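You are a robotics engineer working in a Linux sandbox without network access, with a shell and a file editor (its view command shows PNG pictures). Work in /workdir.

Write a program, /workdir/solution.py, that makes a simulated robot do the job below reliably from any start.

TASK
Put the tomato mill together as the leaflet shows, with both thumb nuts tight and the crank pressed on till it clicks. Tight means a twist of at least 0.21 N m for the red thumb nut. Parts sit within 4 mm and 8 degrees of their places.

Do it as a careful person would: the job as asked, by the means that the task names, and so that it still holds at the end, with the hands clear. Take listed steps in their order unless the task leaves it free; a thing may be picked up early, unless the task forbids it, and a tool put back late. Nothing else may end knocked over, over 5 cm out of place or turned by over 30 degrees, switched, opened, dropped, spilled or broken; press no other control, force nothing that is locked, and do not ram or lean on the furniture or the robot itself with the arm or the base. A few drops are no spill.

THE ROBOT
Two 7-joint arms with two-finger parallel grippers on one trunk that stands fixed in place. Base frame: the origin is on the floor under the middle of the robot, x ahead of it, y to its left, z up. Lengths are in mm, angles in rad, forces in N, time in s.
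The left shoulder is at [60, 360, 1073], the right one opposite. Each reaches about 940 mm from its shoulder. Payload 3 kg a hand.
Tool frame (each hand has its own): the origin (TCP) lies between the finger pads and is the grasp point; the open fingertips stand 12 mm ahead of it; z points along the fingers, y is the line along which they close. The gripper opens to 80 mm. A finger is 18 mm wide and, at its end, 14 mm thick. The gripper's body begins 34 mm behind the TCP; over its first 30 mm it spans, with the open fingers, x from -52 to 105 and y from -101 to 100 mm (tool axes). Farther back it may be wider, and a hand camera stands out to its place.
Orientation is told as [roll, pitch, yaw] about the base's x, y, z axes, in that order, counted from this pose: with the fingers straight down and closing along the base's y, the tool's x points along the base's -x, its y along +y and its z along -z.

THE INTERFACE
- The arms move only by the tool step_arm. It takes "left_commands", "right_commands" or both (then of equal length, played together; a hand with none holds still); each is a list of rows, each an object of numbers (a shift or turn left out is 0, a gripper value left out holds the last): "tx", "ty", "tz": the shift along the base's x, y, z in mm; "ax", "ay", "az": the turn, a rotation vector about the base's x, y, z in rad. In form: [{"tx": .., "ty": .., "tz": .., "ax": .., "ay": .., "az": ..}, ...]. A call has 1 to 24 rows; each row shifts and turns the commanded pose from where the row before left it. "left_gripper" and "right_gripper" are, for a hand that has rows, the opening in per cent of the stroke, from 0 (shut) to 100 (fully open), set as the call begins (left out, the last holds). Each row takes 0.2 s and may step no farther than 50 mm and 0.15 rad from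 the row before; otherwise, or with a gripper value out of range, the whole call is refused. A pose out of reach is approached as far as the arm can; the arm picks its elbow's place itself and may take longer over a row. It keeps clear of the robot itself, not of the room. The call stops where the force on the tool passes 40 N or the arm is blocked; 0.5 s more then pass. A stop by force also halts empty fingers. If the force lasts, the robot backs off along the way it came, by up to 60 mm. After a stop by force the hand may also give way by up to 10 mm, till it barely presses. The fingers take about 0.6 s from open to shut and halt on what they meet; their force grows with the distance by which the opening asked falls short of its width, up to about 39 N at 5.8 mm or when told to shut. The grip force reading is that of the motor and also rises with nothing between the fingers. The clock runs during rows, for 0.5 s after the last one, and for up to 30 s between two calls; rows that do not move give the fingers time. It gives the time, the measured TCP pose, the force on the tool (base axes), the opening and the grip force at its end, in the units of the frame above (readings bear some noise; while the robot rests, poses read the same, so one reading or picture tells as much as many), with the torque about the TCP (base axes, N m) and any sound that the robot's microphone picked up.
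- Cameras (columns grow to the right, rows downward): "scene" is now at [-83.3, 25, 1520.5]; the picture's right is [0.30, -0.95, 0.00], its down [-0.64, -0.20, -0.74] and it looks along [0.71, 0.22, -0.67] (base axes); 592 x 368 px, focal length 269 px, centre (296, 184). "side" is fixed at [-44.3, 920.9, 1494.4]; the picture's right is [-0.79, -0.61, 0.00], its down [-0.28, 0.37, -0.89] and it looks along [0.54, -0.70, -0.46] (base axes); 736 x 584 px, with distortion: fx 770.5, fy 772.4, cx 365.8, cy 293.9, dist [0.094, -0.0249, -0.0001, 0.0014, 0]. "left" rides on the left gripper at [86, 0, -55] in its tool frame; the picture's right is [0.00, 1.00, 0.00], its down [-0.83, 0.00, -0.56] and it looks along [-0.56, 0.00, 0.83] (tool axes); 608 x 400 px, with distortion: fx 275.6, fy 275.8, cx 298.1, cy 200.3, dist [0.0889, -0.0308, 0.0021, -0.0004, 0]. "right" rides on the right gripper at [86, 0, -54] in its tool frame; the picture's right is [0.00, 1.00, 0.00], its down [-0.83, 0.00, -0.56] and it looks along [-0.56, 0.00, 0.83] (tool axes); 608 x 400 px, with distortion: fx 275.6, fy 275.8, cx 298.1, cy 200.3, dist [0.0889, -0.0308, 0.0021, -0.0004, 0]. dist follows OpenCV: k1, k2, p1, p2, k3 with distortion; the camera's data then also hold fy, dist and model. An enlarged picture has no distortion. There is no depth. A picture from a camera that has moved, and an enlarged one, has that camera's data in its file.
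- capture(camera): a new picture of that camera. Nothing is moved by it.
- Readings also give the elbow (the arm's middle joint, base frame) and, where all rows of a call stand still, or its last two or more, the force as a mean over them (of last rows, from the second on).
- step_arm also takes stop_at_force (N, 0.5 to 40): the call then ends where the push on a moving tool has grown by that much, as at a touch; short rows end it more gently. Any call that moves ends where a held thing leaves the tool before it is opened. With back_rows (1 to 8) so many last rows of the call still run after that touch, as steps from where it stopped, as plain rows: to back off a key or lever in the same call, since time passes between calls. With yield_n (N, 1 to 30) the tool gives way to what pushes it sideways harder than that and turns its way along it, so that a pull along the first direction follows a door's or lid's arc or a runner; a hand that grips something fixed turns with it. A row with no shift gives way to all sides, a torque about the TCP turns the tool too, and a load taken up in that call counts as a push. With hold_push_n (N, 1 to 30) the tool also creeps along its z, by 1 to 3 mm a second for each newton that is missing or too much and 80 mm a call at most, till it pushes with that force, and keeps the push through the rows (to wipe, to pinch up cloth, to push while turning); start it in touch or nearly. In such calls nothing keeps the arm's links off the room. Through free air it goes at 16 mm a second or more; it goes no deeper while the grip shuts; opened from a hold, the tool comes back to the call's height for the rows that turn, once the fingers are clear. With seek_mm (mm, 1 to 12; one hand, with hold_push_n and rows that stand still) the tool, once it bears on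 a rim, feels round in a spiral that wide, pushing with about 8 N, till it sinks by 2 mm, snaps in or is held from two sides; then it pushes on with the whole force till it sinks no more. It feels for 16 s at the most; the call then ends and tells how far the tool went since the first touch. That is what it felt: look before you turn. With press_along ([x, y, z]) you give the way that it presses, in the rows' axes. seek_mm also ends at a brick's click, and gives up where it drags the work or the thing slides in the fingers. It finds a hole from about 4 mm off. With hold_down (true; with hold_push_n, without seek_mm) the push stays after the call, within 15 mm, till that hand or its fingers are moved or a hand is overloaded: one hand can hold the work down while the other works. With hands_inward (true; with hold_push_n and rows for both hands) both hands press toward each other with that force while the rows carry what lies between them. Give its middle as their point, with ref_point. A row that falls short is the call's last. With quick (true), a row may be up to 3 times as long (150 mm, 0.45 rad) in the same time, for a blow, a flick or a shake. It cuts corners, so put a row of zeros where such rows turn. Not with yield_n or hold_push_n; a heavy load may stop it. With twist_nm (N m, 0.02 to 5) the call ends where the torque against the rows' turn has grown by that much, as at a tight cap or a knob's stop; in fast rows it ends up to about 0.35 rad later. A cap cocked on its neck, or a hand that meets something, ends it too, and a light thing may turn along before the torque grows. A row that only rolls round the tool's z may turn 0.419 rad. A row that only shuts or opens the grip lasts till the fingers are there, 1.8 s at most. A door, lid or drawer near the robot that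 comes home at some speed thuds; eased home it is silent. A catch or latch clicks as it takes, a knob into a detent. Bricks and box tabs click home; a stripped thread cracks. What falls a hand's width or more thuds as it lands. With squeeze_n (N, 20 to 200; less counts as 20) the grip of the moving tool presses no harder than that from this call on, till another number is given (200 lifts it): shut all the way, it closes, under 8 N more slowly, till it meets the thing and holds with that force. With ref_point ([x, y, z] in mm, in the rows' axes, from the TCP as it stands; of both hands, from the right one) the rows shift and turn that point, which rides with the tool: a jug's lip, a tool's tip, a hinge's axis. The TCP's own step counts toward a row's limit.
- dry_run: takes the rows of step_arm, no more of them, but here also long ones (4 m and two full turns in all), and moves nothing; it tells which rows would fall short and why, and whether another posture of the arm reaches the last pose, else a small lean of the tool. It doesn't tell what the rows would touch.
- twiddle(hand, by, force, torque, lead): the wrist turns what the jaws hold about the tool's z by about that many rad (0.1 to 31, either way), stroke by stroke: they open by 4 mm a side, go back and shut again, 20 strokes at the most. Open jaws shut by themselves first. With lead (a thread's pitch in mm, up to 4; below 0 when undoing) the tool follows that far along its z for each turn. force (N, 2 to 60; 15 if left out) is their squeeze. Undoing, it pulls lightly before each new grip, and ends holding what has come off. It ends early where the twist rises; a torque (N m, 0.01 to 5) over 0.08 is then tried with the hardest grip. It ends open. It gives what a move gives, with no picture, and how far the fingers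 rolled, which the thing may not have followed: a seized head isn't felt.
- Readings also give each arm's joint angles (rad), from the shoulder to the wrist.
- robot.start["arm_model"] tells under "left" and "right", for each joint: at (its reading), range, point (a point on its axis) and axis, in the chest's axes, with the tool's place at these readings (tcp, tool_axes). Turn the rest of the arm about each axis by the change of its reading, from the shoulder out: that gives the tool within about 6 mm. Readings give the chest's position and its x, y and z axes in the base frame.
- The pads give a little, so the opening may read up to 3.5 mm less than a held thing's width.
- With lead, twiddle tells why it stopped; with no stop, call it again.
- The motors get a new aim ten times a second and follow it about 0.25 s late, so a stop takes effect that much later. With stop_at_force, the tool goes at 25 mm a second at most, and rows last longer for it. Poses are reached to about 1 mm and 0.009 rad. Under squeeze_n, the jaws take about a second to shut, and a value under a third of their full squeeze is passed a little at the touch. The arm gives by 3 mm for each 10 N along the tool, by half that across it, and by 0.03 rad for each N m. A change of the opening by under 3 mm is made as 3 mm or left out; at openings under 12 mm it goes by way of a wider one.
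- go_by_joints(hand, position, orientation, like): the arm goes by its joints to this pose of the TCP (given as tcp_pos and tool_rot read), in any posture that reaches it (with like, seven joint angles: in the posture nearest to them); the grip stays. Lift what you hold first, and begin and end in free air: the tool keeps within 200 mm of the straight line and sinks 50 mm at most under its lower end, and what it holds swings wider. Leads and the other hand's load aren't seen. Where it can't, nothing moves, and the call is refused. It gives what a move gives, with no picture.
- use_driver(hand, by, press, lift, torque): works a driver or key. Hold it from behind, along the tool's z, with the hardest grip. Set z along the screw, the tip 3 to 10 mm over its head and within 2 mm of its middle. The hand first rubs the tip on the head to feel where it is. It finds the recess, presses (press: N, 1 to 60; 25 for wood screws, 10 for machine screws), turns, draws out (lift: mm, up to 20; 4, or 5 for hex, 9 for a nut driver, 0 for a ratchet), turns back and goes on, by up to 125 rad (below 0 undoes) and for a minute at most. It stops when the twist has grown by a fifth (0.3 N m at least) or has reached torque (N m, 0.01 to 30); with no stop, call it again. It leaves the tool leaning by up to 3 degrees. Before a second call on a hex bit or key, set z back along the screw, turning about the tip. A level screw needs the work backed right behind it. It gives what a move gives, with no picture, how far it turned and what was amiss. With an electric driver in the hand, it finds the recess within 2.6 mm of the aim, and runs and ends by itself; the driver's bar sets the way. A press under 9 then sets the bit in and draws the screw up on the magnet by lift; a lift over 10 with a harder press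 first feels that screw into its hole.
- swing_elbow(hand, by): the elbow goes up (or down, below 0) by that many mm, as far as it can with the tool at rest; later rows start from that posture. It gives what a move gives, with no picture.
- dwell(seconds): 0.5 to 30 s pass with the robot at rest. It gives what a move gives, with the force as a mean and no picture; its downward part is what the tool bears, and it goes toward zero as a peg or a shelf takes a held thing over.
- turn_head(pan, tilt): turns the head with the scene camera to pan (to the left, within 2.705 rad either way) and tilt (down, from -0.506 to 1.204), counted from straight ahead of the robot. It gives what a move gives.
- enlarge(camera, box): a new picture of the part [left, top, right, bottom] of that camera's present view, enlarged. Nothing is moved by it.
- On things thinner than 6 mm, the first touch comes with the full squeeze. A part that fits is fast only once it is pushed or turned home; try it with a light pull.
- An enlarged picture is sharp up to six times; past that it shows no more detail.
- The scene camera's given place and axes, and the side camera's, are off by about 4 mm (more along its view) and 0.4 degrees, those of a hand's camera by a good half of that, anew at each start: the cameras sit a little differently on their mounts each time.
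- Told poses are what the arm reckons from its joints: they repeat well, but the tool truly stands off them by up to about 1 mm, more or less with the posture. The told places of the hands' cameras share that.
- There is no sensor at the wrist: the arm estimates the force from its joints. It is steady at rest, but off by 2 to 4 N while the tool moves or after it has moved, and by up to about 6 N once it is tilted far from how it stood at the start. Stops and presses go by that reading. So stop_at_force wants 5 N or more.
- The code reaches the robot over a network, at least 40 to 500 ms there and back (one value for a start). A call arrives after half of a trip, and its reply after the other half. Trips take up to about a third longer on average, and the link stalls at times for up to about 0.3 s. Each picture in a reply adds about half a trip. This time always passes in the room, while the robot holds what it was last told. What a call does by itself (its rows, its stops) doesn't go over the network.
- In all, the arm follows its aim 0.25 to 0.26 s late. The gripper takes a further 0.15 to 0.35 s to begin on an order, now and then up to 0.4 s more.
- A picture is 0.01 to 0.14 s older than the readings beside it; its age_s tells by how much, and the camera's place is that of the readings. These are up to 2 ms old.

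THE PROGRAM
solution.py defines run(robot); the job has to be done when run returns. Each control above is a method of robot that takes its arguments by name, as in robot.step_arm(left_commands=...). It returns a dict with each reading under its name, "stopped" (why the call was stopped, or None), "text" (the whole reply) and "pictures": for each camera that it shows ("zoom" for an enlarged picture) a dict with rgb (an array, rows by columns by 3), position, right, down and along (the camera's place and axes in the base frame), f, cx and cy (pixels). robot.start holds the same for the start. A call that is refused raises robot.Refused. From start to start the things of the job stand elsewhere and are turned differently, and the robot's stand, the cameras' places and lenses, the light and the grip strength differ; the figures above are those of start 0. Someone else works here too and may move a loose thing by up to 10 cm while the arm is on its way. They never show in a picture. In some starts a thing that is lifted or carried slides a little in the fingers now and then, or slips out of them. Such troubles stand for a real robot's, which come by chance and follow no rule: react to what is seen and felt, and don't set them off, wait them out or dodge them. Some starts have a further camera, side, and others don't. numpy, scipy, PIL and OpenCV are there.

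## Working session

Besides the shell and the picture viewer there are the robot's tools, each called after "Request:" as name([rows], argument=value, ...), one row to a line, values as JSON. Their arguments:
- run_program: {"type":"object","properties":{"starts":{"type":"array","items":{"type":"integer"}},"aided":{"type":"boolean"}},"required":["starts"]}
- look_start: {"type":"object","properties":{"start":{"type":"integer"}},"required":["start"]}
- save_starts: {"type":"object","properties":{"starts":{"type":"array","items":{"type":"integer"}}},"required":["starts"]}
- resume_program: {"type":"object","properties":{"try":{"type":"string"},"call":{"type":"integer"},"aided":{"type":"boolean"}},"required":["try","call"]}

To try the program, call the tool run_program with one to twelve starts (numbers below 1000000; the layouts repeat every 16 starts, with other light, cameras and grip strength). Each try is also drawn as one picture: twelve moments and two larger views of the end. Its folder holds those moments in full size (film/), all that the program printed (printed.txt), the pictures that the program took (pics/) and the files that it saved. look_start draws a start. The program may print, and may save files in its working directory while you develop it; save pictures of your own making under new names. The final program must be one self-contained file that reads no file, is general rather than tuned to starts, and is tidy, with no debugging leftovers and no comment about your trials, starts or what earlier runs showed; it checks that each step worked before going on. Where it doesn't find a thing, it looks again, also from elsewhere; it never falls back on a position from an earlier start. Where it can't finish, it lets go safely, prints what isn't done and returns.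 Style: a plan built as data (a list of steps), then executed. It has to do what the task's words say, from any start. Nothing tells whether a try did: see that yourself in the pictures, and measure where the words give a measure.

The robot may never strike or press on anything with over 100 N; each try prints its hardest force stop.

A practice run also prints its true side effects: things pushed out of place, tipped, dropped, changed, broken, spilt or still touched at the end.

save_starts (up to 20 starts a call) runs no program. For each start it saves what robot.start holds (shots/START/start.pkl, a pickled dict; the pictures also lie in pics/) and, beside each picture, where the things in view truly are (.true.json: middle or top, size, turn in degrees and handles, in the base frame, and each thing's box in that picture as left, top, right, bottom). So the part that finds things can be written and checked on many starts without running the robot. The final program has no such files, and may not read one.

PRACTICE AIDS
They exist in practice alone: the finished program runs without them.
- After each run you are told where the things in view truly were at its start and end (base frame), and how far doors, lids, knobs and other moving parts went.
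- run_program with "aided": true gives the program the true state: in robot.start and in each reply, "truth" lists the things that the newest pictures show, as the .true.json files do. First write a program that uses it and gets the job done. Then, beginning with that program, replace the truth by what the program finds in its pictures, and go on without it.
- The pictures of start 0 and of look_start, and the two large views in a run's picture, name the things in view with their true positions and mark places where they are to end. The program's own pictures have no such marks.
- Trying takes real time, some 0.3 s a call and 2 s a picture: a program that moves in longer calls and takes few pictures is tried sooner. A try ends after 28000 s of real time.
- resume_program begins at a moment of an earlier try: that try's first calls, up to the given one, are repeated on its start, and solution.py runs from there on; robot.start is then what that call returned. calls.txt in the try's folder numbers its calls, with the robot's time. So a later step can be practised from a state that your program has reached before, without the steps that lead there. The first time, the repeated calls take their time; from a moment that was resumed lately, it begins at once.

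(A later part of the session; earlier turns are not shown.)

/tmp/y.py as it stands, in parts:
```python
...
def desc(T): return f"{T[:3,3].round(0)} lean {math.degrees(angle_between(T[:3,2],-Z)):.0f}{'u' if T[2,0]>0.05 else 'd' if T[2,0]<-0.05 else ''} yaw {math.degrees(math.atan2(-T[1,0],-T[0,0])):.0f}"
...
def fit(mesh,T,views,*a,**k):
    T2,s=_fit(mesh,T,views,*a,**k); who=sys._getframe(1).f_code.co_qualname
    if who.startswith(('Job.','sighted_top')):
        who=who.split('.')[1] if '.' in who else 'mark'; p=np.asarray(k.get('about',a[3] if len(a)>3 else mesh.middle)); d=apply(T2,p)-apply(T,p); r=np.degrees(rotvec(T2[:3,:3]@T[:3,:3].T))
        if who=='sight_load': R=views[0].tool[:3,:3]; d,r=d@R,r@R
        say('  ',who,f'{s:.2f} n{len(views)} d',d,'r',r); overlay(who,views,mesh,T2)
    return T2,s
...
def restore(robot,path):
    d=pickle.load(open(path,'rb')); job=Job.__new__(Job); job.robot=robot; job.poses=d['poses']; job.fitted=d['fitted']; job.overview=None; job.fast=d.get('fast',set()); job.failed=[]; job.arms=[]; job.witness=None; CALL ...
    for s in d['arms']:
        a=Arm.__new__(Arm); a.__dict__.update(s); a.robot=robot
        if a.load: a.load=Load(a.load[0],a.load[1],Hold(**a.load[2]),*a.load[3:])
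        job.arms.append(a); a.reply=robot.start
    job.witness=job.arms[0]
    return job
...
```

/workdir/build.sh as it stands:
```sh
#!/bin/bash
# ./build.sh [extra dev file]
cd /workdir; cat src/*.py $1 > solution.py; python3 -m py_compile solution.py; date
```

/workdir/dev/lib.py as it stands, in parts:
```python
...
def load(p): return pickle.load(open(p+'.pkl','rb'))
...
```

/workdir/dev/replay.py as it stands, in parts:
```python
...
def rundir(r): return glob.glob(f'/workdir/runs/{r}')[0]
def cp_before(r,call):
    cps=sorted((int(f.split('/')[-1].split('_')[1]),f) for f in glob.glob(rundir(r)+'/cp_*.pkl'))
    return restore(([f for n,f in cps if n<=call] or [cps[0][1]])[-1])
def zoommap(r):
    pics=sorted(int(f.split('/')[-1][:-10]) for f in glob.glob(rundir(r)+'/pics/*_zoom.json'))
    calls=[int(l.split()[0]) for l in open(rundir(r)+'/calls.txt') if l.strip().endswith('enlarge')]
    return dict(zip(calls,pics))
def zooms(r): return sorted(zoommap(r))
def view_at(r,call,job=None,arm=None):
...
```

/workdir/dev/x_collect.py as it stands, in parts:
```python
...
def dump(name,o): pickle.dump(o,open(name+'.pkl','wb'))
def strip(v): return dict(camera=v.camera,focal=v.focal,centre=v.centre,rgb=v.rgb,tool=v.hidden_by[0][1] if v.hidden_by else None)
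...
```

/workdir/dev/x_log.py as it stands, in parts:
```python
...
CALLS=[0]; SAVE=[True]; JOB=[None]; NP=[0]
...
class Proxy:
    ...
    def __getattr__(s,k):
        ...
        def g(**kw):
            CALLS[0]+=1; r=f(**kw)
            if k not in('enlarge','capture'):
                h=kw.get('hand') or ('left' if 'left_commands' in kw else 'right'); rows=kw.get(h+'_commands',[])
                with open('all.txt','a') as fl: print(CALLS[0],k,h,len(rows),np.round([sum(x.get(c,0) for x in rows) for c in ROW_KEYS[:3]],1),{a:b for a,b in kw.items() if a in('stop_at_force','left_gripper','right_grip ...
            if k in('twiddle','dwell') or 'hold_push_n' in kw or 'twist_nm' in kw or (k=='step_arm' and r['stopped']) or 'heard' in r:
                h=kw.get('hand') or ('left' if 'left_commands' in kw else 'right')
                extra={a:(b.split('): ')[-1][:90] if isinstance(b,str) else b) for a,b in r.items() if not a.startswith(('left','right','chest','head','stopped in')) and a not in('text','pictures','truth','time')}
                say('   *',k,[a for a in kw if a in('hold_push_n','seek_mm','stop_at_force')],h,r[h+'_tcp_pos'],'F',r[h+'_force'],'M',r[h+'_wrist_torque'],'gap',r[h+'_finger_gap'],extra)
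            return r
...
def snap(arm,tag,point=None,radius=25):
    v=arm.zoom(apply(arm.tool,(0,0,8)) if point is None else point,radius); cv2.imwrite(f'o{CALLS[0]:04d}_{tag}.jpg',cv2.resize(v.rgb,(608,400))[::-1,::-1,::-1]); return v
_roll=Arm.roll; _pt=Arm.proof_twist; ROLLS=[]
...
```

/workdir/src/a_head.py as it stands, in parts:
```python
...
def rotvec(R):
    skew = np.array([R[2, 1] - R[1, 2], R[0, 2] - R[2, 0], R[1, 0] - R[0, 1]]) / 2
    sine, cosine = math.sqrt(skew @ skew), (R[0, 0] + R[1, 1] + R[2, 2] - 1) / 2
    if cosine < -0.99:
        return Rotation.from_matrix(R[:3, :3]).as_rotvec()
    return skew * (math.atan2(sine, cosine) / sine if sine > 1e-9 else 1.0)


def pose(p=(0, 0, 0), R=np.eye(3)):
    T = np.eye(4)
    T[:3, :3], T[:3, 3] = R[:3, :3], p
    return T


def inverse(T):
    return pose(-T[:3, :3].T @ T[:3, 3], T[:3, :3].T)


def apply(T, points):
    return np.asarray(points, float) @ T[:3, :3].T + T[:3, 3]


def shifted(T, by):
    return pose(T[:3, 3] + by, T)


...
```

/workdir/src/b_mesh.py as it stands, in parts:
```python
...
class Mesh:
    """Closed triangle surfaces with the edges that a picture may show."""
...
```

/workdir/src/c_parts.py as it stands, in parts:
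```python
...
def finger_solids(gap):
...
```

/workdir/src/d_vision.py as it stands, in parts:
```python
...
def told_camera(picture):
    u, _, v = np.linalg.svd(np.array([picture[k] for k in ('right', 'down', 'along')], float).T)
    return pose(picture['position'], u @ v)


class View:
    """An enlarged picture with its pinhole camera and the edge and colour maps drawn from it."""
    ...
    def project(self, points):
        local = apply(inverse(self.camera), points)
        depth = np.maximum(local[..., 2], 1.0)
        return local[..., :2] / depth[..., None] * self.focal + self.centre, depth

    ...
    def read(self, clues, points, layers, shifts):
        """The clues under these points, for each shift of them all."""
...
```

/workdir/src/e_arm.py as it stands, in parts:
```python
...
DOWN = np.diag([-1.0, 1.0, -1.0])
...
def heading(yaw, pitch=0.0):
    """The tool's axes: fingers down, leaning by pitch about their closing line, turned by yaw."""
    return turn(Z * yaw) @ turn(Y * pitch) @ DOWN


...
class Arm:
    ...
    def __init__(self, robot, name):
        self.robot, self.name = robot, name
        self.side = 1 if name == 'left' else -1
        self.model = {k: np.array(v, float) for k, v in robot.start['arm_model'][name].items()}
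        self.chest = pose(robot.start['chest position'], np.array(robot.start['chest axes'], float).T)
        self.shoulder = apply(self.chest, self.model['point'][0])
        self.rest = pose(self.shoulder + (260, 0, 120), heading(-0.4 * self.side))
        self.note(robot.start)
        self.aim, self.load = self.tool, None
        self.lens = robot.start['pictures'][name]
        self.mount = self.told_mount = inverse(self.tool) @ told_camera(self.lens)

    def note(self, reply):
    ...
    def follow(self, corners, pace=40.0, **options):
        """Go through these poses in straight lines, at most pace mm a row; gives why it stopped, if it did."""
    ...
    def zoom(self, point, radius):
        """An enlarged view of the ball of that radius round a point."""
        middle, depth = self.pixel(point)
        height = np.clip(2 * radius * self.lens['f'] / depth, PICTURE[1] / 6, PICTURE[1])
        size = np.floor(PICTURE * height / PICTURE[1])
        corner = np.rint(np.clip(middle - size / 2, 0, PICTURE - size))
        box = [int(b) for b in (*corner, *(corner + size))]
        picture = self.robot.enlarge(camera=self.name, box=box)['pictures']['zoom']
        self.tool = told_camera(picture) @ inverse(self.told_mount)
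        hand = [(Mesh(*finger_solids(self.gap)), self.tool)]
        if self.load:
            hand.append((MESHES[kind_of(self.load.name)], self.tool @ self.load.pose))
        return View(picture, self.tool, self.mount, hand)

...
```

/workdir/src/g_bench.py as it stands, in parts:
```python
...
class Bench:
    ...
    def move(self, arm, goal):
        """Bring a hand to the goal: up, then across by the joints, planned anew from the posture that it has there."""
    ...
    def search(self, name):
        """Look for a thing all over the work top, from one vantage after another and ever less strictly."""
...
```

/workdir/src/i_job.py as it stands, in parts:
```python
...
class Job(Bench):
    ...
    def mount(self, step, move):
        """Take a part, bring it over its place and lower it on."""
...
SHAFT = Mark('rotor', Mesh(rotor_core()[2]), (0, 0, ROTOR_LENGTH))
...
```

```bash
cd /workdir && tail -5 runs/031_start19/all.txt | cut -c1-200; ls runs/031_start19/pics | tail -4; grep -h "cal \|id .* bowl" runs/030_start19/log.txt | head -8; for s in 16 17 18 19 20 21 22 23; do echo $s; grep -h "TOP bar" runs/030_start$s/log.txt | head -1;  grep -h "TOP bowl" runs/030_start$s/log.txt | head -2; done
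```

```text
432 step_arm left 2 [0. 0. 8.] {} [533.8, 30.3, 949.1] [0.007, 0.005, -1.49] F [0.1, 1.2, -0.3] gap 22.9 elbow [193.9, 283.0, 1360.9] None 
433 step_arm left 2 [-1.4 -0.6 13.4] {} [532.2, 30.7, 962.7] [0.014, -0.003, -1.482] F [1.0, 1.6, 0.2] gap 22.9 elbow [186.0, 286.0, 1364.8] None 
435 step_arm left 6 [ -0.7  -1.4 -20. ] {} [531.7, 28.7, 942.8] [0.012, -0.002, -1.482] F [0.8, 1.9, 0.6] gap 22.9 elbow [195.0, 282.0, 1360.0] None 
436 step_arm left 3 [ 0.  0. -6.] {'stop_at_force': 6.0} [531.8, 28.5, 941.1] [0.012, -0.004, -1.482] F [0.4, 1.3, 0.7] gap 22.9 elbow [195.9, 282.0, 1359.0] stopped in row 3 (left hand): the force on
437 step_arm left 2 [0. 0. 8.] {} [532.0, 28.8, 948.9] [0.012, -0.004, -1.482] F [-0.2, 2.1, 0.1] gap 22.9 elbow [191.8, 283.0, 1362.1] None 
517_zoom.json
517_zoom.png
522_zoom.json
522_zoom.png
[37]   id 0.83 bowl [532.8  28.2 754.9] tilt 0.3 yaw -90.1
[49]   cal 5 [-0.02  0.15  0.03] [0.36 0.05 0.34] bowl [531.2  28.  754.3] tilt 0.3 yaw -90.3
[62]   cal 5 [0.14 0.01 0.  ] [0.04 0.17 0.02] bowl [529.5  29.9 752.8] tilt 0.3 yaw -89.8
[130]   id 0.84 bowl [531.7  27.8 754.8] tilt 0.3 yaw -90.4
[163]   id 0.81 bowl [531.9  27.6 754.6] tilt 0.4 yaw -90.3
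[209]   id 0.79 bowl [531.9  27.6 754.5] tilt 0.4 yaw -90.3
[255]   id 0.80 bowl [529.5  30.  752.6] tilt 0.3 yaw -89.9
[315]   id 0.69 bowl [531.9  27.4 754.8] tilt 0.4 yaw -90.3
16
[454]    TOP bar [721.7   -2.72 893.02] d [ 0.54  0.65 -1.  ]
[396]    TOP bowl [718.99 110.08 905.33] d [ 0.52 -0.55  0.56]
[396]    TOP bowl [ 721.18 -109.71  905.59] d [0.16 0.04 0.35]
17
[382]    TOP bar [681.36 -21.15 893.93] d [ 0.27  0.57 -0.07]
[328]    TOP bowl [680.63  91.37 905.35] d [ 0.76  0.21 -0.29]
[328]    TOP bowl [ 680.4  -129.55  905.43] d [-0.49 -0.32 -0.25]
18
[499]    TOP bar [630.86 -21.02 893.88] d [ 0.73  0.27 -0.05]
[382]    TOP bowl [630.46  90.71 905.03] d [0.63 0.44 0.12]
[382]    TOP bowl [ 630.35 -130.53  905.12] d [-0.3  -0.41  0.8 ]
19
[324]    TOP bar [531.78  28.91 893.69] d [ 0.32  1.46 -1.27]
[266]    TOP bowl [529.67 140.87 903.78] d [ 0.49 -0.02  0.71]
[266]    TOP bowl [529.3  -79.35 904.85] d [-0.44  0.15  0.81]
20
[307]    TOP bar [730.27  30.23 893.58] d [0.86 0.46 0.58]
[249]    TOP bowl [730.63 140.53 904.46] d [-0.2  -0.06  0.26]
[249]    TOP bowl [730.05 -79.76 904.65] d [-0.32  0.05  0.45]
21
[461]    TOP bar [575.87 -78.21 890.24] d [0.48 1.55 0.79]
[403]    TOP bowl [687.26 -83.09 908.51] d [ 0.54  0.23 -0.12]
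[403]    TOP bowl [467.18 -71.56 892.02] d [-0.03 -0.25 -0.78]
22
[377]    TOP bar [578.96 -19.33 893.99] d [-0.71  0.35  0.9 ]
[319]    TOP bowl [581.02  89.46 905.28] d [-0.13  0.06  0.32]
[319]    TOP bowl [ 580.4  -130.89  905.3 ] d [-0.35  0.11  0.26]
23
[323]    TOP bar [521.11  10.44 895.41] d [-0.03  0.2   1.12]
[265]    TOP bowl [523.09 119.78 905.07] d [-0.19 -0.3   0.59]
[265]    TOP bowl [521.16 -99.82 905.17] d [0.43 0.48 0.44]
```

```bash
cd /workdir && cat > /tmp/t1.py <<'E'
exec(open('/workdir/dev/replay.py').read())
r='030_start19'; job=cp_before(r,341); a=job.arms[0]
print('told',a.told_mount,'\nmount',a.mount,'\n',np.degrees(rotvec(a.mount@inverse(a.told_mount))), a.lens['f'],a.lens['cx'],a.lens['cy'])
b=job.arms[1]; print(b.mount[:3,3]-b.told_mount[:3,3],np.degrees(rotvec(b.mount@inverse(b.told_mount))))
v=view_at(r,341,job); print(v.tool,v.focal,v.centre,v.size)
for p in ([532.6,30.8,920.64],apply(v.tool,(0.9,0.24,4.5)),apply(v.tool,(0.9,0.24,38))):
    print(v.size-1-v.project(np.array(p))[0],apply(inverse(v.tool),p))
for c in zooms(r):
    if 315<c<=324:
        v=view_at(r,c,job); print(c,v.tool[:3,3],np.degrees(rotvec(v.tool[:3,:3]@DOWN)))
E
timeout 500 python3 -u /tmp/t1.py; for n in $(ls runs/030_start19/pics/*zoom.json | head -3); do cat $n; echo; done; awk '$1>=315 && $1<=324' runs/030_start19/all.txt | cut -c1-200
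```

```text
told [[ -0.    -0.83  -0.56  85.1 ]
 [  1.     0.    -0.    -0.93]
 [  0.    -0.56   0.83 -55.2 ]
 [  0.     0.     0.     1.  ]] 
mount [[ -0.01  -0.83  -0.56  84.76]
 [  1.    -0.    -0.01   2.61]
 [  0.    -0.56   0.83 -54.63]
 [  0.     0.     0.     1.  ]] 
 [0.12 0.03 0.48] 275.6 298.1 200.3
[ 0.59 -1.1  -3.19] [-0.14  0.08  0.19]
[[ -0.08   1.     0.   531.2 ]
 [  1.     0.08  -0.01  30.8 ]
 [ -0.01   0.    -1.   959.14]
 [  0.     0.     0.     1.  ]] 956.4 [315.6 -96.1] [608 397]
[291.7  358.18] [ 0.08  1.35 38.5 ]
[304.53 134.44] [0.9  0.24 4.5 ]
[300.36 360.27] [ 0.9   0.24 38.  ]
317 [531.42  30.44 953.82] [ 0.05 -0.15  0.85]
318 [531.42  30.52 953.92] [ 0.05 -0.15  0.83]
320 [533.67  28.28 952.85] [   0.37   -0.18 -170.87]
321 [533.58  28.27 952.85] [   0.38   -0.19 -170.86]
323 [533.62  30.87 953.69] [ -0.03  -0.16 -85.14]
324 [533.59  30.87 953.59] [ -0.04  -0.15 -85.15]
{"position": [283.1, 231.7, 1264.2], "right": [0.1484, 0.9889, -0.0023], "down": [0.7875, -0.1167, 0.6052], "along": [0.5982, -0.0916, -0.7961], "f": 879.7, "cx": 758.9, "cy": -167.8, "age_s": 0.039}
{"position": [283.1, 231.7, 1264.2], "right": [0.1484, 0.9889, -0.0023], "down": [0.7875, -0.1167, 0.6052], "along": [0.5982, -0.0916, -0.7961], "f": 879.7, "cx": -172.3, "cy": -170.6, "age_s": 0.024}
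{"position": [282.7, -233.2, 1261.6], "right": [-0.1518, 0.9884, -0.002], "down": [0.7868, 0.1219, 0.6051], "along": [0.5984, 0.0903, -0.7961], "f": 867.6, "cx": 777.2, "cy": -179.9, "age_s": 0.035}
316 go_by_joints left 0 [0 0 0] {} [531.9, 30.0, 953.6] [0.0, -0.004, 0.016] F [0.6, 1.7, 0.7] gap 80.0 elbow [187.9, 280.1, 1363.1] None 
319 go_by_joints left 0 [0 0 0] {} [532.1, 30.3, 953.1] [-0.002, 0.002, -2.985] F [0.9, 2.8, 1.3] gap 80.0 elbow [189.1, 281.0, 1361.9] None 
322 go_by_joints left 0 [0 0 0] {} [532.0, 31.2, 953.4] [-0.002, -0.004, -1.485] F [0.3, 1.6, -0.4] gap 80.0 elbow [187.1, 277.7, 1363.0] None 
```

```bash
cd /workdir && cat > /tmp/t1.py <<'E'
exec(open('/workdir/dev/replay.py').read())
def rows(r):
    d=rundir(r); zm=zoommap(r); ev={}
    for l in open(d+'/all.txt'):
        w=l.split(); m=re.search(r'\} (\[.*?\]) (\[.*?\]) ',l); ev[int(w[0])]=(w[1],w[2],np.array(eval(m.group(1))),np.array(eval(m.group(2))))
    out=[]
    for c,n in zm.items():
        if c-1 not in ev: continue
        k,h,p,a=ev[c-1]; T=pose(p,Rotation.from_euler('xyz',a).as_matrix()@DOWN)
        C=told_camera(json.load(open(f'{d}/pics/{n:03d}_zoom.json')))
        if np.linalg.norm(C[:3,3]-p)>110: continue
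        out.append((c,k,h,T,C))
    return out
if __name__=='__main__':
  for c,k,h,T,C in rows('030_start19')[:90]:
    if h=='left':
        M=inverse(T)@C; print(c,k[:4],desc(T),M[:3,3],np.degrees(rotvec(M[:3,:3]@np.array([[0,-.829,-.559],[1,0,0],[0,-.559,.829]]).T)))
E
timeout 500 python3 -u /tmp/t1.py
```

```text
3 step [ 370.  220. 1213.] lean 3 yaw -8 [ 84.98  -0.83 -55.22] [ 0.14 -0.38  0.05]
12 go_b [ 355.  282. 1198.] lean 3 yaw -9 [ 84.87  -1.15 -55.45] [ 0.02 -0.24 -0.04]
35 go_b [ 479.   39. 1045.] lean 0 yaw -37 [ 84.8   -0.29 -55.2 ] [ 0.09 -0.49  0.03]
37 go_b [ 568.   52. 1045.] lean 0 yaw -129 [ 85.21   0.76 -55.62] [-0.14 -0.23 -0.13]
39 go_b [ 541.  100. 1066.] lean 0 yaw -98 [ 84.53   0.29 -55.2 ] [-0.04 -0.33  0.01]
43 go_b [ 526.   -6. 1086.] lean 17u yaw -98 [ 85.66   0.34 -55.33] [-0.14 -0.47 -0.08]
45 go_b [ 462.   76. 1058.] lean 0 yaw -35 [ 84.88  -0.42 -55.12] [ 0.09 -0.33  0.2 ]
47 go_b [ 564.   44. 1086.] lean 17u yaw 28 [ 86.08  -1.11 -55.33] [ 0.08 -0.26  0.15]
49 go_b [ 469.   -6. 1066.] lean 0 yaw 28 [ 85.8   -1.35 -55.67] [ 0.13 -0.15  0.01]
72 step [366. 289. 917.] lean 0 yaw -13 [ 84.88  -0.85 -55.4 ] [ 0.04 -0.41  0.04]
74 go_b [399. 314. 918.] lean 0 yaw -104 [ 84.67   0.14 -55.3 ] [-0.1  -0.27 -0.13]
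101 step [598. 382. 956.] lean 0 yaw 2 [ 84.93  -1.11 -54.12] [ 0.1  -0.22 -0.06]
103 go_b [631. 421. 955.] lean 0 yaw -89 [ 84.61   0.2  -55.33] [-0.11 -0.35 -0.09]
105 go_b [682. 341. 962.] lean 0 yaw -97 [ 85.52   0.34 -55.67] [-0.21 -0.31 -0.05]
107 go_b [645. 307. 962.] lean 0 yaw -5 [ 85.16  -1.39 -55.45] [ 0.1  -0.28  0.18]
111 step [396. 406. 878.] lean 0 yaw -15 [ 85.25  -0.6  -55.  ] [ 0.06 -0.36 -0.03]
113 go_b [404. 401. 878.] lean 0 yaw 76 [ 86.48  -0.44 -55.37] [ 0.07 -0.08  0.04]
117 step [654. 388. 866.] lean 0 yaw 3 [ 85.39  -0.71 -54.56] [ 0.19 -0.22 -0.04]
119 go_b [654. 395. 866.] lean 0 yaw -89 [ 84.43   0.33 -55.53] [-0.07 -0.33 -0.06]
123 step [397. 314. 915.] lean 0 yaw -104 [ 84.85   0.67 -55.08] [-0.14 -0.33  0.02]
125 go_b [365. 290. 914.] lean 0 yaw -13 [ 85.06  -0.77 -55.2 ] [ 0.07 -0.3  -0.02]
128 go_b [ 451.   63. 1047.] lean 0 yaw -37 [ 85.19   0.2  -55.67] [ 0.   -0.27 -0.02]
130 go_b [ 541.   80. 1046.] lean 0 yaw -128 [ 84.45   1.3  -55.07] [-0.13 -0.27  0.05]
134 step [393. 286. 820.] lean 0 yaw -165 [ 85.66   1.32 -55.5 ] [-0.12 -0.11 -0.02]
142 step [531.  30. 962.] lean 0 yaw -58 [ 84.5   -0.01 -55.15] [ 0.02 -0.42 -0.01]
151 step [507.  42. 997.] lean 0 yaw -35 [ 84.77  -0.59 -55.33] [ 0.11 -0.37 -0.01]
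153 go_b [547.  53. 997.] lean 0 yaw -127 [ 84.75   0.81 -55.57] [-0.18 -0.26 -0.11]
156 step [682. 342. 960.] lean 0 yaw -97 [ 85.12   0.72 -55.16] [-0.07 -0.37  0.02]
158 go_b [645. 307. 960.] lean 0 yaw -5 [ 85.05  -0.73 -55.23] [ 0.09 -0.27  0.03]
161 go_b [ 451.   64. 1046.] lean 0 yaw -37 [ 84.65  -0.75 -55.27] [ 0.1  -0.32 -0.03]
163 go_b [ 540.   80. 1047.] lean 0 yaw -128 [ 84.74   0.63 -55.17] [-0.13 -0.24 -0.06]
166 step [531.  28. 888.] lean 0 yaw -34 [ 84.7   -0.3  -55.16] [ 0.1  -0.34 -0.01]
168 go_b [532.  28. 888.] lean 0 yaw -125 [ 84.46   0.98 -55.2 ] [-0.16 -0.28 -0.08]
170 go_b [531.  28. 888.] lean 0 yaw -79 [ 84.66   0.33 -54.97] [ 0.02 -0.38 -0.11]
175 step [710. 325. 861.] lean 27d yaw -148 [ 85.23   0.62 -54.51] [-0.07 -0.22 -0.03]
183 step [ 530.   29. 1021.] lean 1 yaw -80 [ 84.82   0.7  -55.26] [ 0.02 -0.35 -0.02]
197 step [ 499.   49. 1038.] lean 0 yaw -35 [ 84.61  -0.26 -55.27] [ 0.11 -0.3  -0.05]
199 go_b [ 550.   61. 1038.] lean 0 yaw -127 [ 85.16   0.97 -55.41] [-0.11 -0.29 -0.07]
202 step [392. 405. 882.] lean 0 yaw -15 [ 85.18  -0.78 -55.2 ] [ 0.14 -0.38 -0.02]
204 go_b [401. 400. 882.] lean 0 yaw 77 [ 86.7   -0.1  -55.33] [ 0.07 -0.14  0.15]
207 go_b [ 450.   64. 1046.] lean 0 yaw -37 [ 84.57  -0.41 -54.87] [ 0.   -0.34 -0.06]
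209 go_b [ 540.   79. 1046.] lean 0 yaw -128 [ 84.49   0.96 -55.37] [-0.12 -0.29 -0.01]
211 go_b [531.  31. 953.] lean 0 yaw 54 [ 85.87  -0.95 -55.3 ] [ 0.08 -0.19 -0.03]
213 go_b [532.  31. 953.] lean 0 yaw -118 [ 85.07   1.02 -55.41] [-0.08 -0.25 -0.09]
215 go_b [532.  31. 953.] lean 0 yaw -32 [ 84.61  -0.17 -55.34] [ 0.1  -0.25  0.03]
220 step [402. 404. 836.] lean 5u yaw -30 [ 84.76  -0.19 -54.38] [ 0.09 -0.43  0.04]
231 step [530.  29. 978.] lean 5u yaw -32 [ 84.57  -0.55 -55.16] [ 0.1  -0.26  0.02]
244 step [524.  33. 988.] lean 0 yaw -35 [ 84.93  -0.81 -55.2 ] [ 0.01 -0.35 -0.01]
246 go_b [533.  38. 987.] lean 0 yaw -127 [ 85.05   0.67 -55.03] [-0.1  -0.25 -0.12]
308 step [648. 389. 868.] lean 0 yaw 3 [ 85.07  -0.96 -54.3 ] [ 0.09 -0.26 -0.03]
310 go_b [648. 395. 867.] lean 0 yaw -89 [ 84.48   0.31 -55.45] [-0.11 -0.3  -0.11]
313 go_b [ 537.   81. 1044.] lean 0 yaw -129 [ 84.95   1.7  -55.67] [-0.16 -0.16  0.09]
315 go_b [ 448.   66. 1044.] lean 0 yaw -37 [ 84.71  -0.53 -55.57] [ 0.08 -0.35  0.06]
317 go_b [532.  30. 954.] lean 0 yaw 1 [ 85.5   -0.43 -55.54] [ 0.1  -0.26  0.12]
320 go_b [532.  30. 953.] lean 0 yaw -171 [ 86.22   0.83 -55.13] [-0.11 -0.22 -0.11]
323 go_b [532.  31. 953.] lean 0 yaw -85 [ 84.53   0.55 -55.64] [-0.04 -0.24  0.1 ]
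329 step [652. 391. 818.] lean 0 yaw -60 [ 85.03  -0.19 -54.9 ] [ 0.05 -0.34  0.01]
341 step [530.  31. 959.] lean 0 yaw -85 [ 84.67   0.5  -55.33] [-0.03 -0.35  0.01]
359 step [ 450.   64. 1046.] lean 0 yaw -37 [ 84.41  -0.64 -55.23] [ 0.04 -0.38 -0.01]
361 go_b [ 539.   79. 1046.] lean 0 yaw -129 [ 85.1    0.96 -55.47] [-0.11 -0.26 -0.03]
364 step [420. 265. 869.] lean 0 yaw -37 [ 84.79  -0.45 -55.03] [ 0.03 -0.39 -0.05]
366 go_b [425. 262. 868.] lean 0 yaw 54 [ 85.79  -0.65 -55.43] [ 0.07 -0.2   0.04]
369 go_b [ 450.   63. 1046.] lean 0 yaw -37 [ 84.83  -0.4  -55.17] [ 0.05 -0.38 -0.18]
371 go_b [ 539.   79. 1046.] lean 0 yaw -128 [ 85.17   1.12 -55.13] [-0.11 -0.25 -0.08]
```

```bash
cd /workdir && cat > /tmp/x.py <<'E'
def _run(robot):
    job=restore(robot,'/workdir/runs/030_start19/cp_304_bush.pkl'); arm=job.arms[0]
    r=robot.step_arm(left_commands=[{}]); [a.note(r) for a in job.arms]; arm.aim=arm.tool
    top=np.array([532.13,30.74,920.64]); T=job.poses['rotor']; out=[]
    arm.follow([shifted(arm.aim,20*Z)])
    for yaw in (-1.2,-0.6,0,0.5,0.2,-0.4,-1,-1.6,-2.2,-2.8,-2.4,-1.8,-1.5):
        for rise in (60,36):
            arm.follow([pose(top+rise*Z,heading(yaw))]); t0=arm.tool
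            arm.note(robot.dwell(seconds=0.5)); t1=arm.tool
            v=arm.zoom(top,14); v.hidden_by=v.hand; tc=v.tool
            arm.note(robot.dwell(seconds=0.5)); t2=arm.tool
            seen,sure=fit(SHAFT.mesh,shifted(T,top-apply(T,SHAFT.top)),[v],(1.5,1.5,0.05),(0.003,)*3,about=SHAFT.top)
            out.append((t0,t1,t2,tc,apply(seen,SHAFT.top),sure,arm.mount,arm.told_mount))
    pickle.dump(out,open('out.pkl','wb'))
E
cat dev/x_log.py /tmp/x.py > /tmp/y.py; ./build.sh /tmp/y.py
```

```text
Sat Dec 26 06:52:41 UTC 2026
```

Request:
resume_program(try="030_start19", call=342)

```text
start 19: the program ran to its end; ended at 788 s after 106 calls; force stops 0; side effects: mill bush is still touched; picture: runs/032_start19/film.png
truly, at the start (base frame, mm): tomato mill bowl middle [501.0, 30.0, 829.0], turned -90.0 degrees; sieve disc middle [392.0, 287.0, 763.0], turned -122.0 degrees; mill rotor middle [679.0, 307.0, 793.0], turned -160.0 degrees; short spring middle [399.0, 407.0, 771.0], turned 75.0 degrees; cross bar middle [595.0, -270.0, 764.0], turned -90.0 degrees; bearing bush middle [650.0, 392.0, 761.0], turned -4.0 degrees; red thumb nut middle [422.0, -316.0, 762.0], turned -127.0 degrees; red thumb nut middle [541.0, -182.0, 762.0], turned -54.0 degrees; mill crank middle [532.0, -351.0, 767.0], turned 109.0 degrees; grey prep board middle [495.0, 30.0, 754.0], turned -90.0 degrees; leaflet middle [790.0, -213.0, 873.0], turned -90.0 degrees
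truly, at the end (base frame, mm): tomato mill bowl middle [501.0, 30.0, 829.0], turned -90.0 degrees; sieve disc middle [530.0, 31.0, 825.0], turned -15.0 degrees; mill rotor middle [530.0, 31.0, 871.0], turned -90.0 degrees; short spring middle [531.0, 32.0, 871.0], turned 81.0 degrees; cross bar middle [530.0, 30.0, 891.0], turned -90.0 degrees; bearing bush middle [531.0, 32.0, 944.0], turned -30.0 degrees; red thumb nut middle [422.0, -316.0, 762.0], turned -127.0 degrees; red thumb nut middle [541.0, -182.0, 762.0], turned -54.0 degrees; mill crank middle [532.0, -351.0, 767.0], turned 109.0 degrees; grey prep board middle [495.0, 30.0, 754.0], turned -90.0 degrees; leaflet middle [790.0, -213.0, 873.0], turned -90.0 degrees
end cpu 2 MB 113
```

```bash
cd /workdir && cat > /tmp/t2.py <<'E'
exec(open('/workdir/dev/lib.py').read())
out=pickle.load(open('/workdir/runs/032_start19/out.pkl','rb'))
for t0,t1,t2,tc,top,sure,m,tm in out:
    loc=apply(inverse(tc),top)
    def onz(T):
        e=apply(T,m[:3,3]); p=apply(T,loc); return (e+(p-e)*(920.64-e[2])/(p[2]-e[2]))[:2]
    print(desc(t1),f'{sure:.2f}','t1-t0',(t1-t0)[:3,3],'t2-t1',(t2-t1)[:3,3],'tc-t1',(tc-t1)[:3,3],(1000*rotvec(tc[:3,:3]@t1[:3,:3].T)).round(1),'B',onz(tc),'A',onz(t1))
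E
python3 /tmp/t2.py
```

```text
[532.  31. 981.] lean 0 yaw -69 0.82 t1-t0 [0.1 0.1 0.1] t2-t1 [0.1 0.  0. ] tc-t1 [1.18 0.13 0.07] [ 0.9 -3.   1.1] B [532.29  31.17] A [530.91  31.04]
[532.  31. 956.] lean 0 yaw -69 0.87 t1-t0 [ 0.2 -0.1  0.1] t2-t1 [0. 0. 0.] tc-t1 [ 1.09 -0.07  0.08] [ 0.7 -2.7  1.4] B [532.25  31.08] A [531.04  31.19]
[532.  31. 981.] lean 0 yaw -34 0.76 t1-t0 [0.  0.  0.2] t2-t1 [0. 0. 0.] tc-t1 [ 0.66  0.06 -0.07] [ 0.7 -1.1  0.9] B [531.99  31.61] A [531.31  31.48]
[532.  31. 957.] lean 0 yaw -34 0.77 t1-t0 [-0.1  0.2  0.1] t2-t1 [0. 0. 0.] tc-t1 [ 0.66  0.47 -0.08] [ 1.  -1.2  0.8] B [532.04  31.84] A [531.4  31.3]
[532.  31. 981.] lean 0 yaw -0 0.75 t1-t0 [ 0.2  0.1 -0.1] t2-t1 [0. 0. 0.] tc-t1 [-0.52 -0.01  0.2 ] [-0.2  0.9  0.2] B [531.2   31.71] A [531.63  31.73]
[532.  31. 957.] lean 0 yaw -0 0.69 t1-t0 [-0.1  0.  -0.2] t2-t1 [ 0.   0.  -0.1] tc-t1 [-0.22  0.06 -0.39] [-0.1  0.8 -0.2] B [530.92  31.97] A [531.54  31.9 ]
[532.  31. 981.] lean 0 yaw 28 0.79 t1-t0 [0.4 0.  0. ] t2-t1 [0. 0. 0.] tc-t1 [-0.82 -0.36 -0.33] [-0.3  2.2  0.9] B [530.56  31.62] A [531.73  32.11]
[532.  32. 957.] lean 0 yaw 28 0.74 t1-t0 [ 0.1 -0.1  0.2] t2-t1 [0. 0. 0.] tc-t1 [-0.72 -0.41  0.1 ] [0.1 2.  1.2] B [530.61  31.74] A [531.32  32.11]
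[532.  31. 980.] lean 0 yaw 12 0.77 t1-t0 [-0.1 -0.1 -0.4] t2-t1 [0. 0. 0.] tc-t1 [-0.51 -0.02 -0.01] [-0.5  1.2  1.4] B [530.89  31.86] A [531.47  31.91]
[532.  31. 957.] lean 0 yaw 12 0.69 t1-t0 [-0.2 -0.2 -0.2] t2-t1 [0. 0. 0.] tc-t1 [-0.41 -0.03 -0.02] [-0.4  1.4  1.3] B [530.84  31.9 ] A [531.32  31.95]
[532.  31. 981.] lean 0 yaw -23 0.78 t1-t0 [-0.1 -0.1 -0.2] t2-t1 [0. 0. 0.] tc-t1 [ 0.4  -0.19  0.17] [ 1.4 -1.4  1.4] B [531.92  31.49] A [531.33  31.65]
[532.  31. 957.] lean 0 yaw -23 0.79 t1-t0 [ 0.   0.  -0.3] t2-t1 [0. 0. 0.] tc-t1 [0.09 0.23 0.04] [ 2.2 -0.3  1.4] B [531.84  31.84] A [531.71  31.55]
[532.  31. 981.] lean 0 yaw -57 0.80 t1-t0 [0. 0. 0.] t2-t1 [0. 0. 0.] tc-t1 [ 1.31 -0.06 -0.05] [ 0.4 -1.7  0.7] B [532.35  31.36] A [530.96  31.37]
[532.  31. 956.] lean 0 yaw -57 0.83 t1-t0 [0.1 0.  0.3] t2-t1 [ 0.   0.  -0.1] tc-t1 [ 1.03 -0.05  0.16] [ 0.2 -1.6  1. ] B [532.41  31.41] A [531.25  31.57]
[532.  31. 980.] lean 0 yaw -92 0.84 t1-t0 [-0.1  0.  -0.1] t2-t1 [0. 0. 0.] tc-t1 [ 1.56 -0.76 -0.09] [ 0.7 -3.2  0.7] B [532.37  30.58] A [530.61  31.23]
[532.  31. 957.] lean 0 yaw -92 0.86 t1-t0 [ 0.   0.3 -0.2] t2-t1 [0. 0. 0.] tc-t1 [ 1.45 -0.46  0.21] [ 0.7 -2.9  0.8] B [532.39  30.76] A [530.84  31.39]
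[532.  31. 981.] lean 0 yaw -126 0.81 t1-t0 [-0.2  0.  -0.4] t2-t1 [0.  0.  0.1] tc-t1 [ 1.57 -1.36  0.09] [-1.7 -4.8  0.1] B [532.01  29.89] A [530.19  31.41]
[532.  31. 956.] lean 0 yaw -126 0.77 t1-t0 [ 0.1 -0.2 -0.5] t2-t1 [0. 0. 0.] tc-t1 [ 1.68 -1.14  0.06] [-1.5 -4.3  1.2] B [532.46  30.09] A [530.66  31.32]
[532.  31. 981.] lean 0 yaw -160 0.77 t1-t0 [-0.1 -0.1 -0.3] t2-t1 [0.  0.  0.1] tc-t1 [ 1.71 -2.   -0.04] [-3.2 -3.3  2.1] B [531.86  29.57] A [529.92  31.75]
[532.  31. 956.] lean 0 yaw -160 0.81 t1-t0 [0.2 0.  0.1] t2-t1 [0. 0. 0.] tc-t1 [ 1.71 -2.    0.06] [-3.1 -3.3  2.2] B [531.99  29.56] A [530.21  31.68]
[532.  31. 980.] lean 0 yaw -138 0.73 t1-t0 [-0.1  0.   0. ] t2-t1 [0. 0. 0.] tc-t1 [ 1.88 -1.44 -0.07] [-2.1 -3.7  1.5] B [532.14  29.97] A [530.   31.5]
[532.  31. 957.] lean 0 yaw -138 0.69 t1-t0 [ 0.1  0.  -0.1] t2-t1 [0. 0. 0.] tc-t1 [ 2.1  -1.57  0.14] [-2.2 -3.7  1.9] B [532.2   29.73] A [530.06  31.47]
[532.  31. 981.] lean 0 yaw -103 0.85 t1-t0 [0.  0.  0.1] t2-t1 [0. 0. 0.] tc-t1 [ 1.79 -0.83  0.04] [-0.6 -5.2  0.9] B [532.49  30.52] A [530.4  31.4]
[532.  31. 957.] lean 0 yaw -103 0.87 t1-t0 [ 0.   0.3 -0.2] t2-t1 [0. 0. 0.] tc-t1 [ 1.7  -0.53 -0.05] [-0.6 -5.2  1.2] B [532.35  30.45] A [530.45  30.95]
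[532.  31. 981.] lean 0 yaw -86 0.84 t1-t0 [ 0.   0.3 -0.5] t2-t1 [0.  0.  0.1] tc-t1 [ 1.58 -0.24  0.05] [ 1.4 -3.3 -0.3] B [532.53  30.83] A [530.76  31.01]
[532.  31. 957.] lean 0 yaw -86 0.85 t1-t0 [ 0.2  0.3 -0.4] t2-t1 [ 0.   0.  -0.1] tc-t1 [ 1.49 -0.13  0.04] [ 1.5 -3.2 -0.1] B [532.56  30.83] A [530.95  30.94]
```

```bash
cd /workdir && python3 - <<'E'
import re
p='src/e_arm.py'; s=open(p).read()
s=s.replace("self.mount = self.told_mount = inverse(self.tool) @ told_camera(self.lens)","self.mount = inverse(self.tool) @ told_camera(self.lens)")
s=s.replace('''        """An enlarged view of the ball of that radius round a point."""
        middle, depth''','''        """An enlarged view of the ball of that radius round a point, once the arm has settled."""
        self.note(self.robot.dwell(seconds=0.5))
        middle, depth''')
s=s.replace("        self.tool = told_camera(picture) @ inverse(self.told_mount)\n","")
open(p,'w').write(s)
p='dev/x_log.py'; s=open(p).read()
s=s.replace("if k not in('enlarge','capture'):","if k=='dwell':\n                with open('dw.txt','a') as fl: print(CALLS[0],{h:(r[h+'_tcp_pos'],r[h+'_tool_rot'],r[h+'_finger_gap']) for h in('left','right')},file=fl)\n            elif k not in('enlarge','capture'):")
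s=s.replace("k in('twiddle','dwell')","k=='twiddle'")
open(p,'w').write(s)
p='dev/replay.py'; s=open(p).read()
a=s.index("    last={}"); b=s.index("    return v")
s=s[:a]+'''    rd=[eval(l.split(' ',1)[1]) for l in open(d+'/dw.txt') if int(l.split()[0])==call-1][0]
    a=min(job.arms,key=lambda a:np.linalg.norm(np.array(p['position'])-rd[a.name][0]))
    pos,rot,gap=rd[a.name]; tool=pose(pos,Rotation.from_euler('xyz',rot).as_matrix()@DOWN)
    v=View(p,tool,a.mount,[(Mesh(*finger_solids(gap)),tool)]); v.arm=a; v.call=call
'''+s[b:]
open(p,'w').write(s)
E
grep -n told_mount src/*.py dev/x_log.py
python3 - <<'E'
import glob,re,numpy as np
# elbow clearance to the wall
for d in sorted(glob.glob('/workdir/runs/030_*')):
    ys=[]
    for l in open(d+'/all.txt'):
        m=re.search(r'elbow (\[.*?\])',l); ys.append(eval(m.group(1))+[int(l.split()[0])])
    ys=np.array(ys); k=ys[:,1].argmin()
    b=[l for l in open(d+'/log.txt') if ' bowl [' in l][0]
    print(d[-7:],ys[k],b.strip()[-50:])
E
./build.sh dev/x_log.py
```

```text
start16 [ 327.  -390.9 1259.   796. ] d 0.86 bowl [719.6   0.1 754.3] tilt 0.2 yaw -89.4
start17 [  20.  -389.2 1395.9  614. ] d 0.79 bowl [680.7 -19.1 754. ] tilt 0.1 yaw -89.8
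start18 [ 279.9 -379.9 1314.   696. ] d 0.82 bowl [629.7 -20.2 755.4] tilt 0.2 yaw -89.9
start19 [ -89. -369. 1364.   22.] d 0.83 bowl [532.8  28.2 754.9] tilt 0.3 yaw -90.1
start20 [ -91.1 -378.2 1361.9    5. ] d 0.74 bowl [729.2  29.3 754.6] tilt 0.6 yaw -90.1
start21 [ 111.  -438.9 1386.   741. ] d 0.86 bowl [587.6 -85.  750. ] tilt 5.1 yaw 177.0
start22 [ -34.  -427.9 1378.1  576. ] d 0.78 bowl [581.2 -20.2 755.2] tilt 0.1 yaw -90.0
start23 [ -16.  -397.1 1389.   643. ] d 0.84 bowl [521.5  10.1 754.4] tilt 0.2 yaw -90.5
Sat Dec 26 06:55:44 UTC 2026
```

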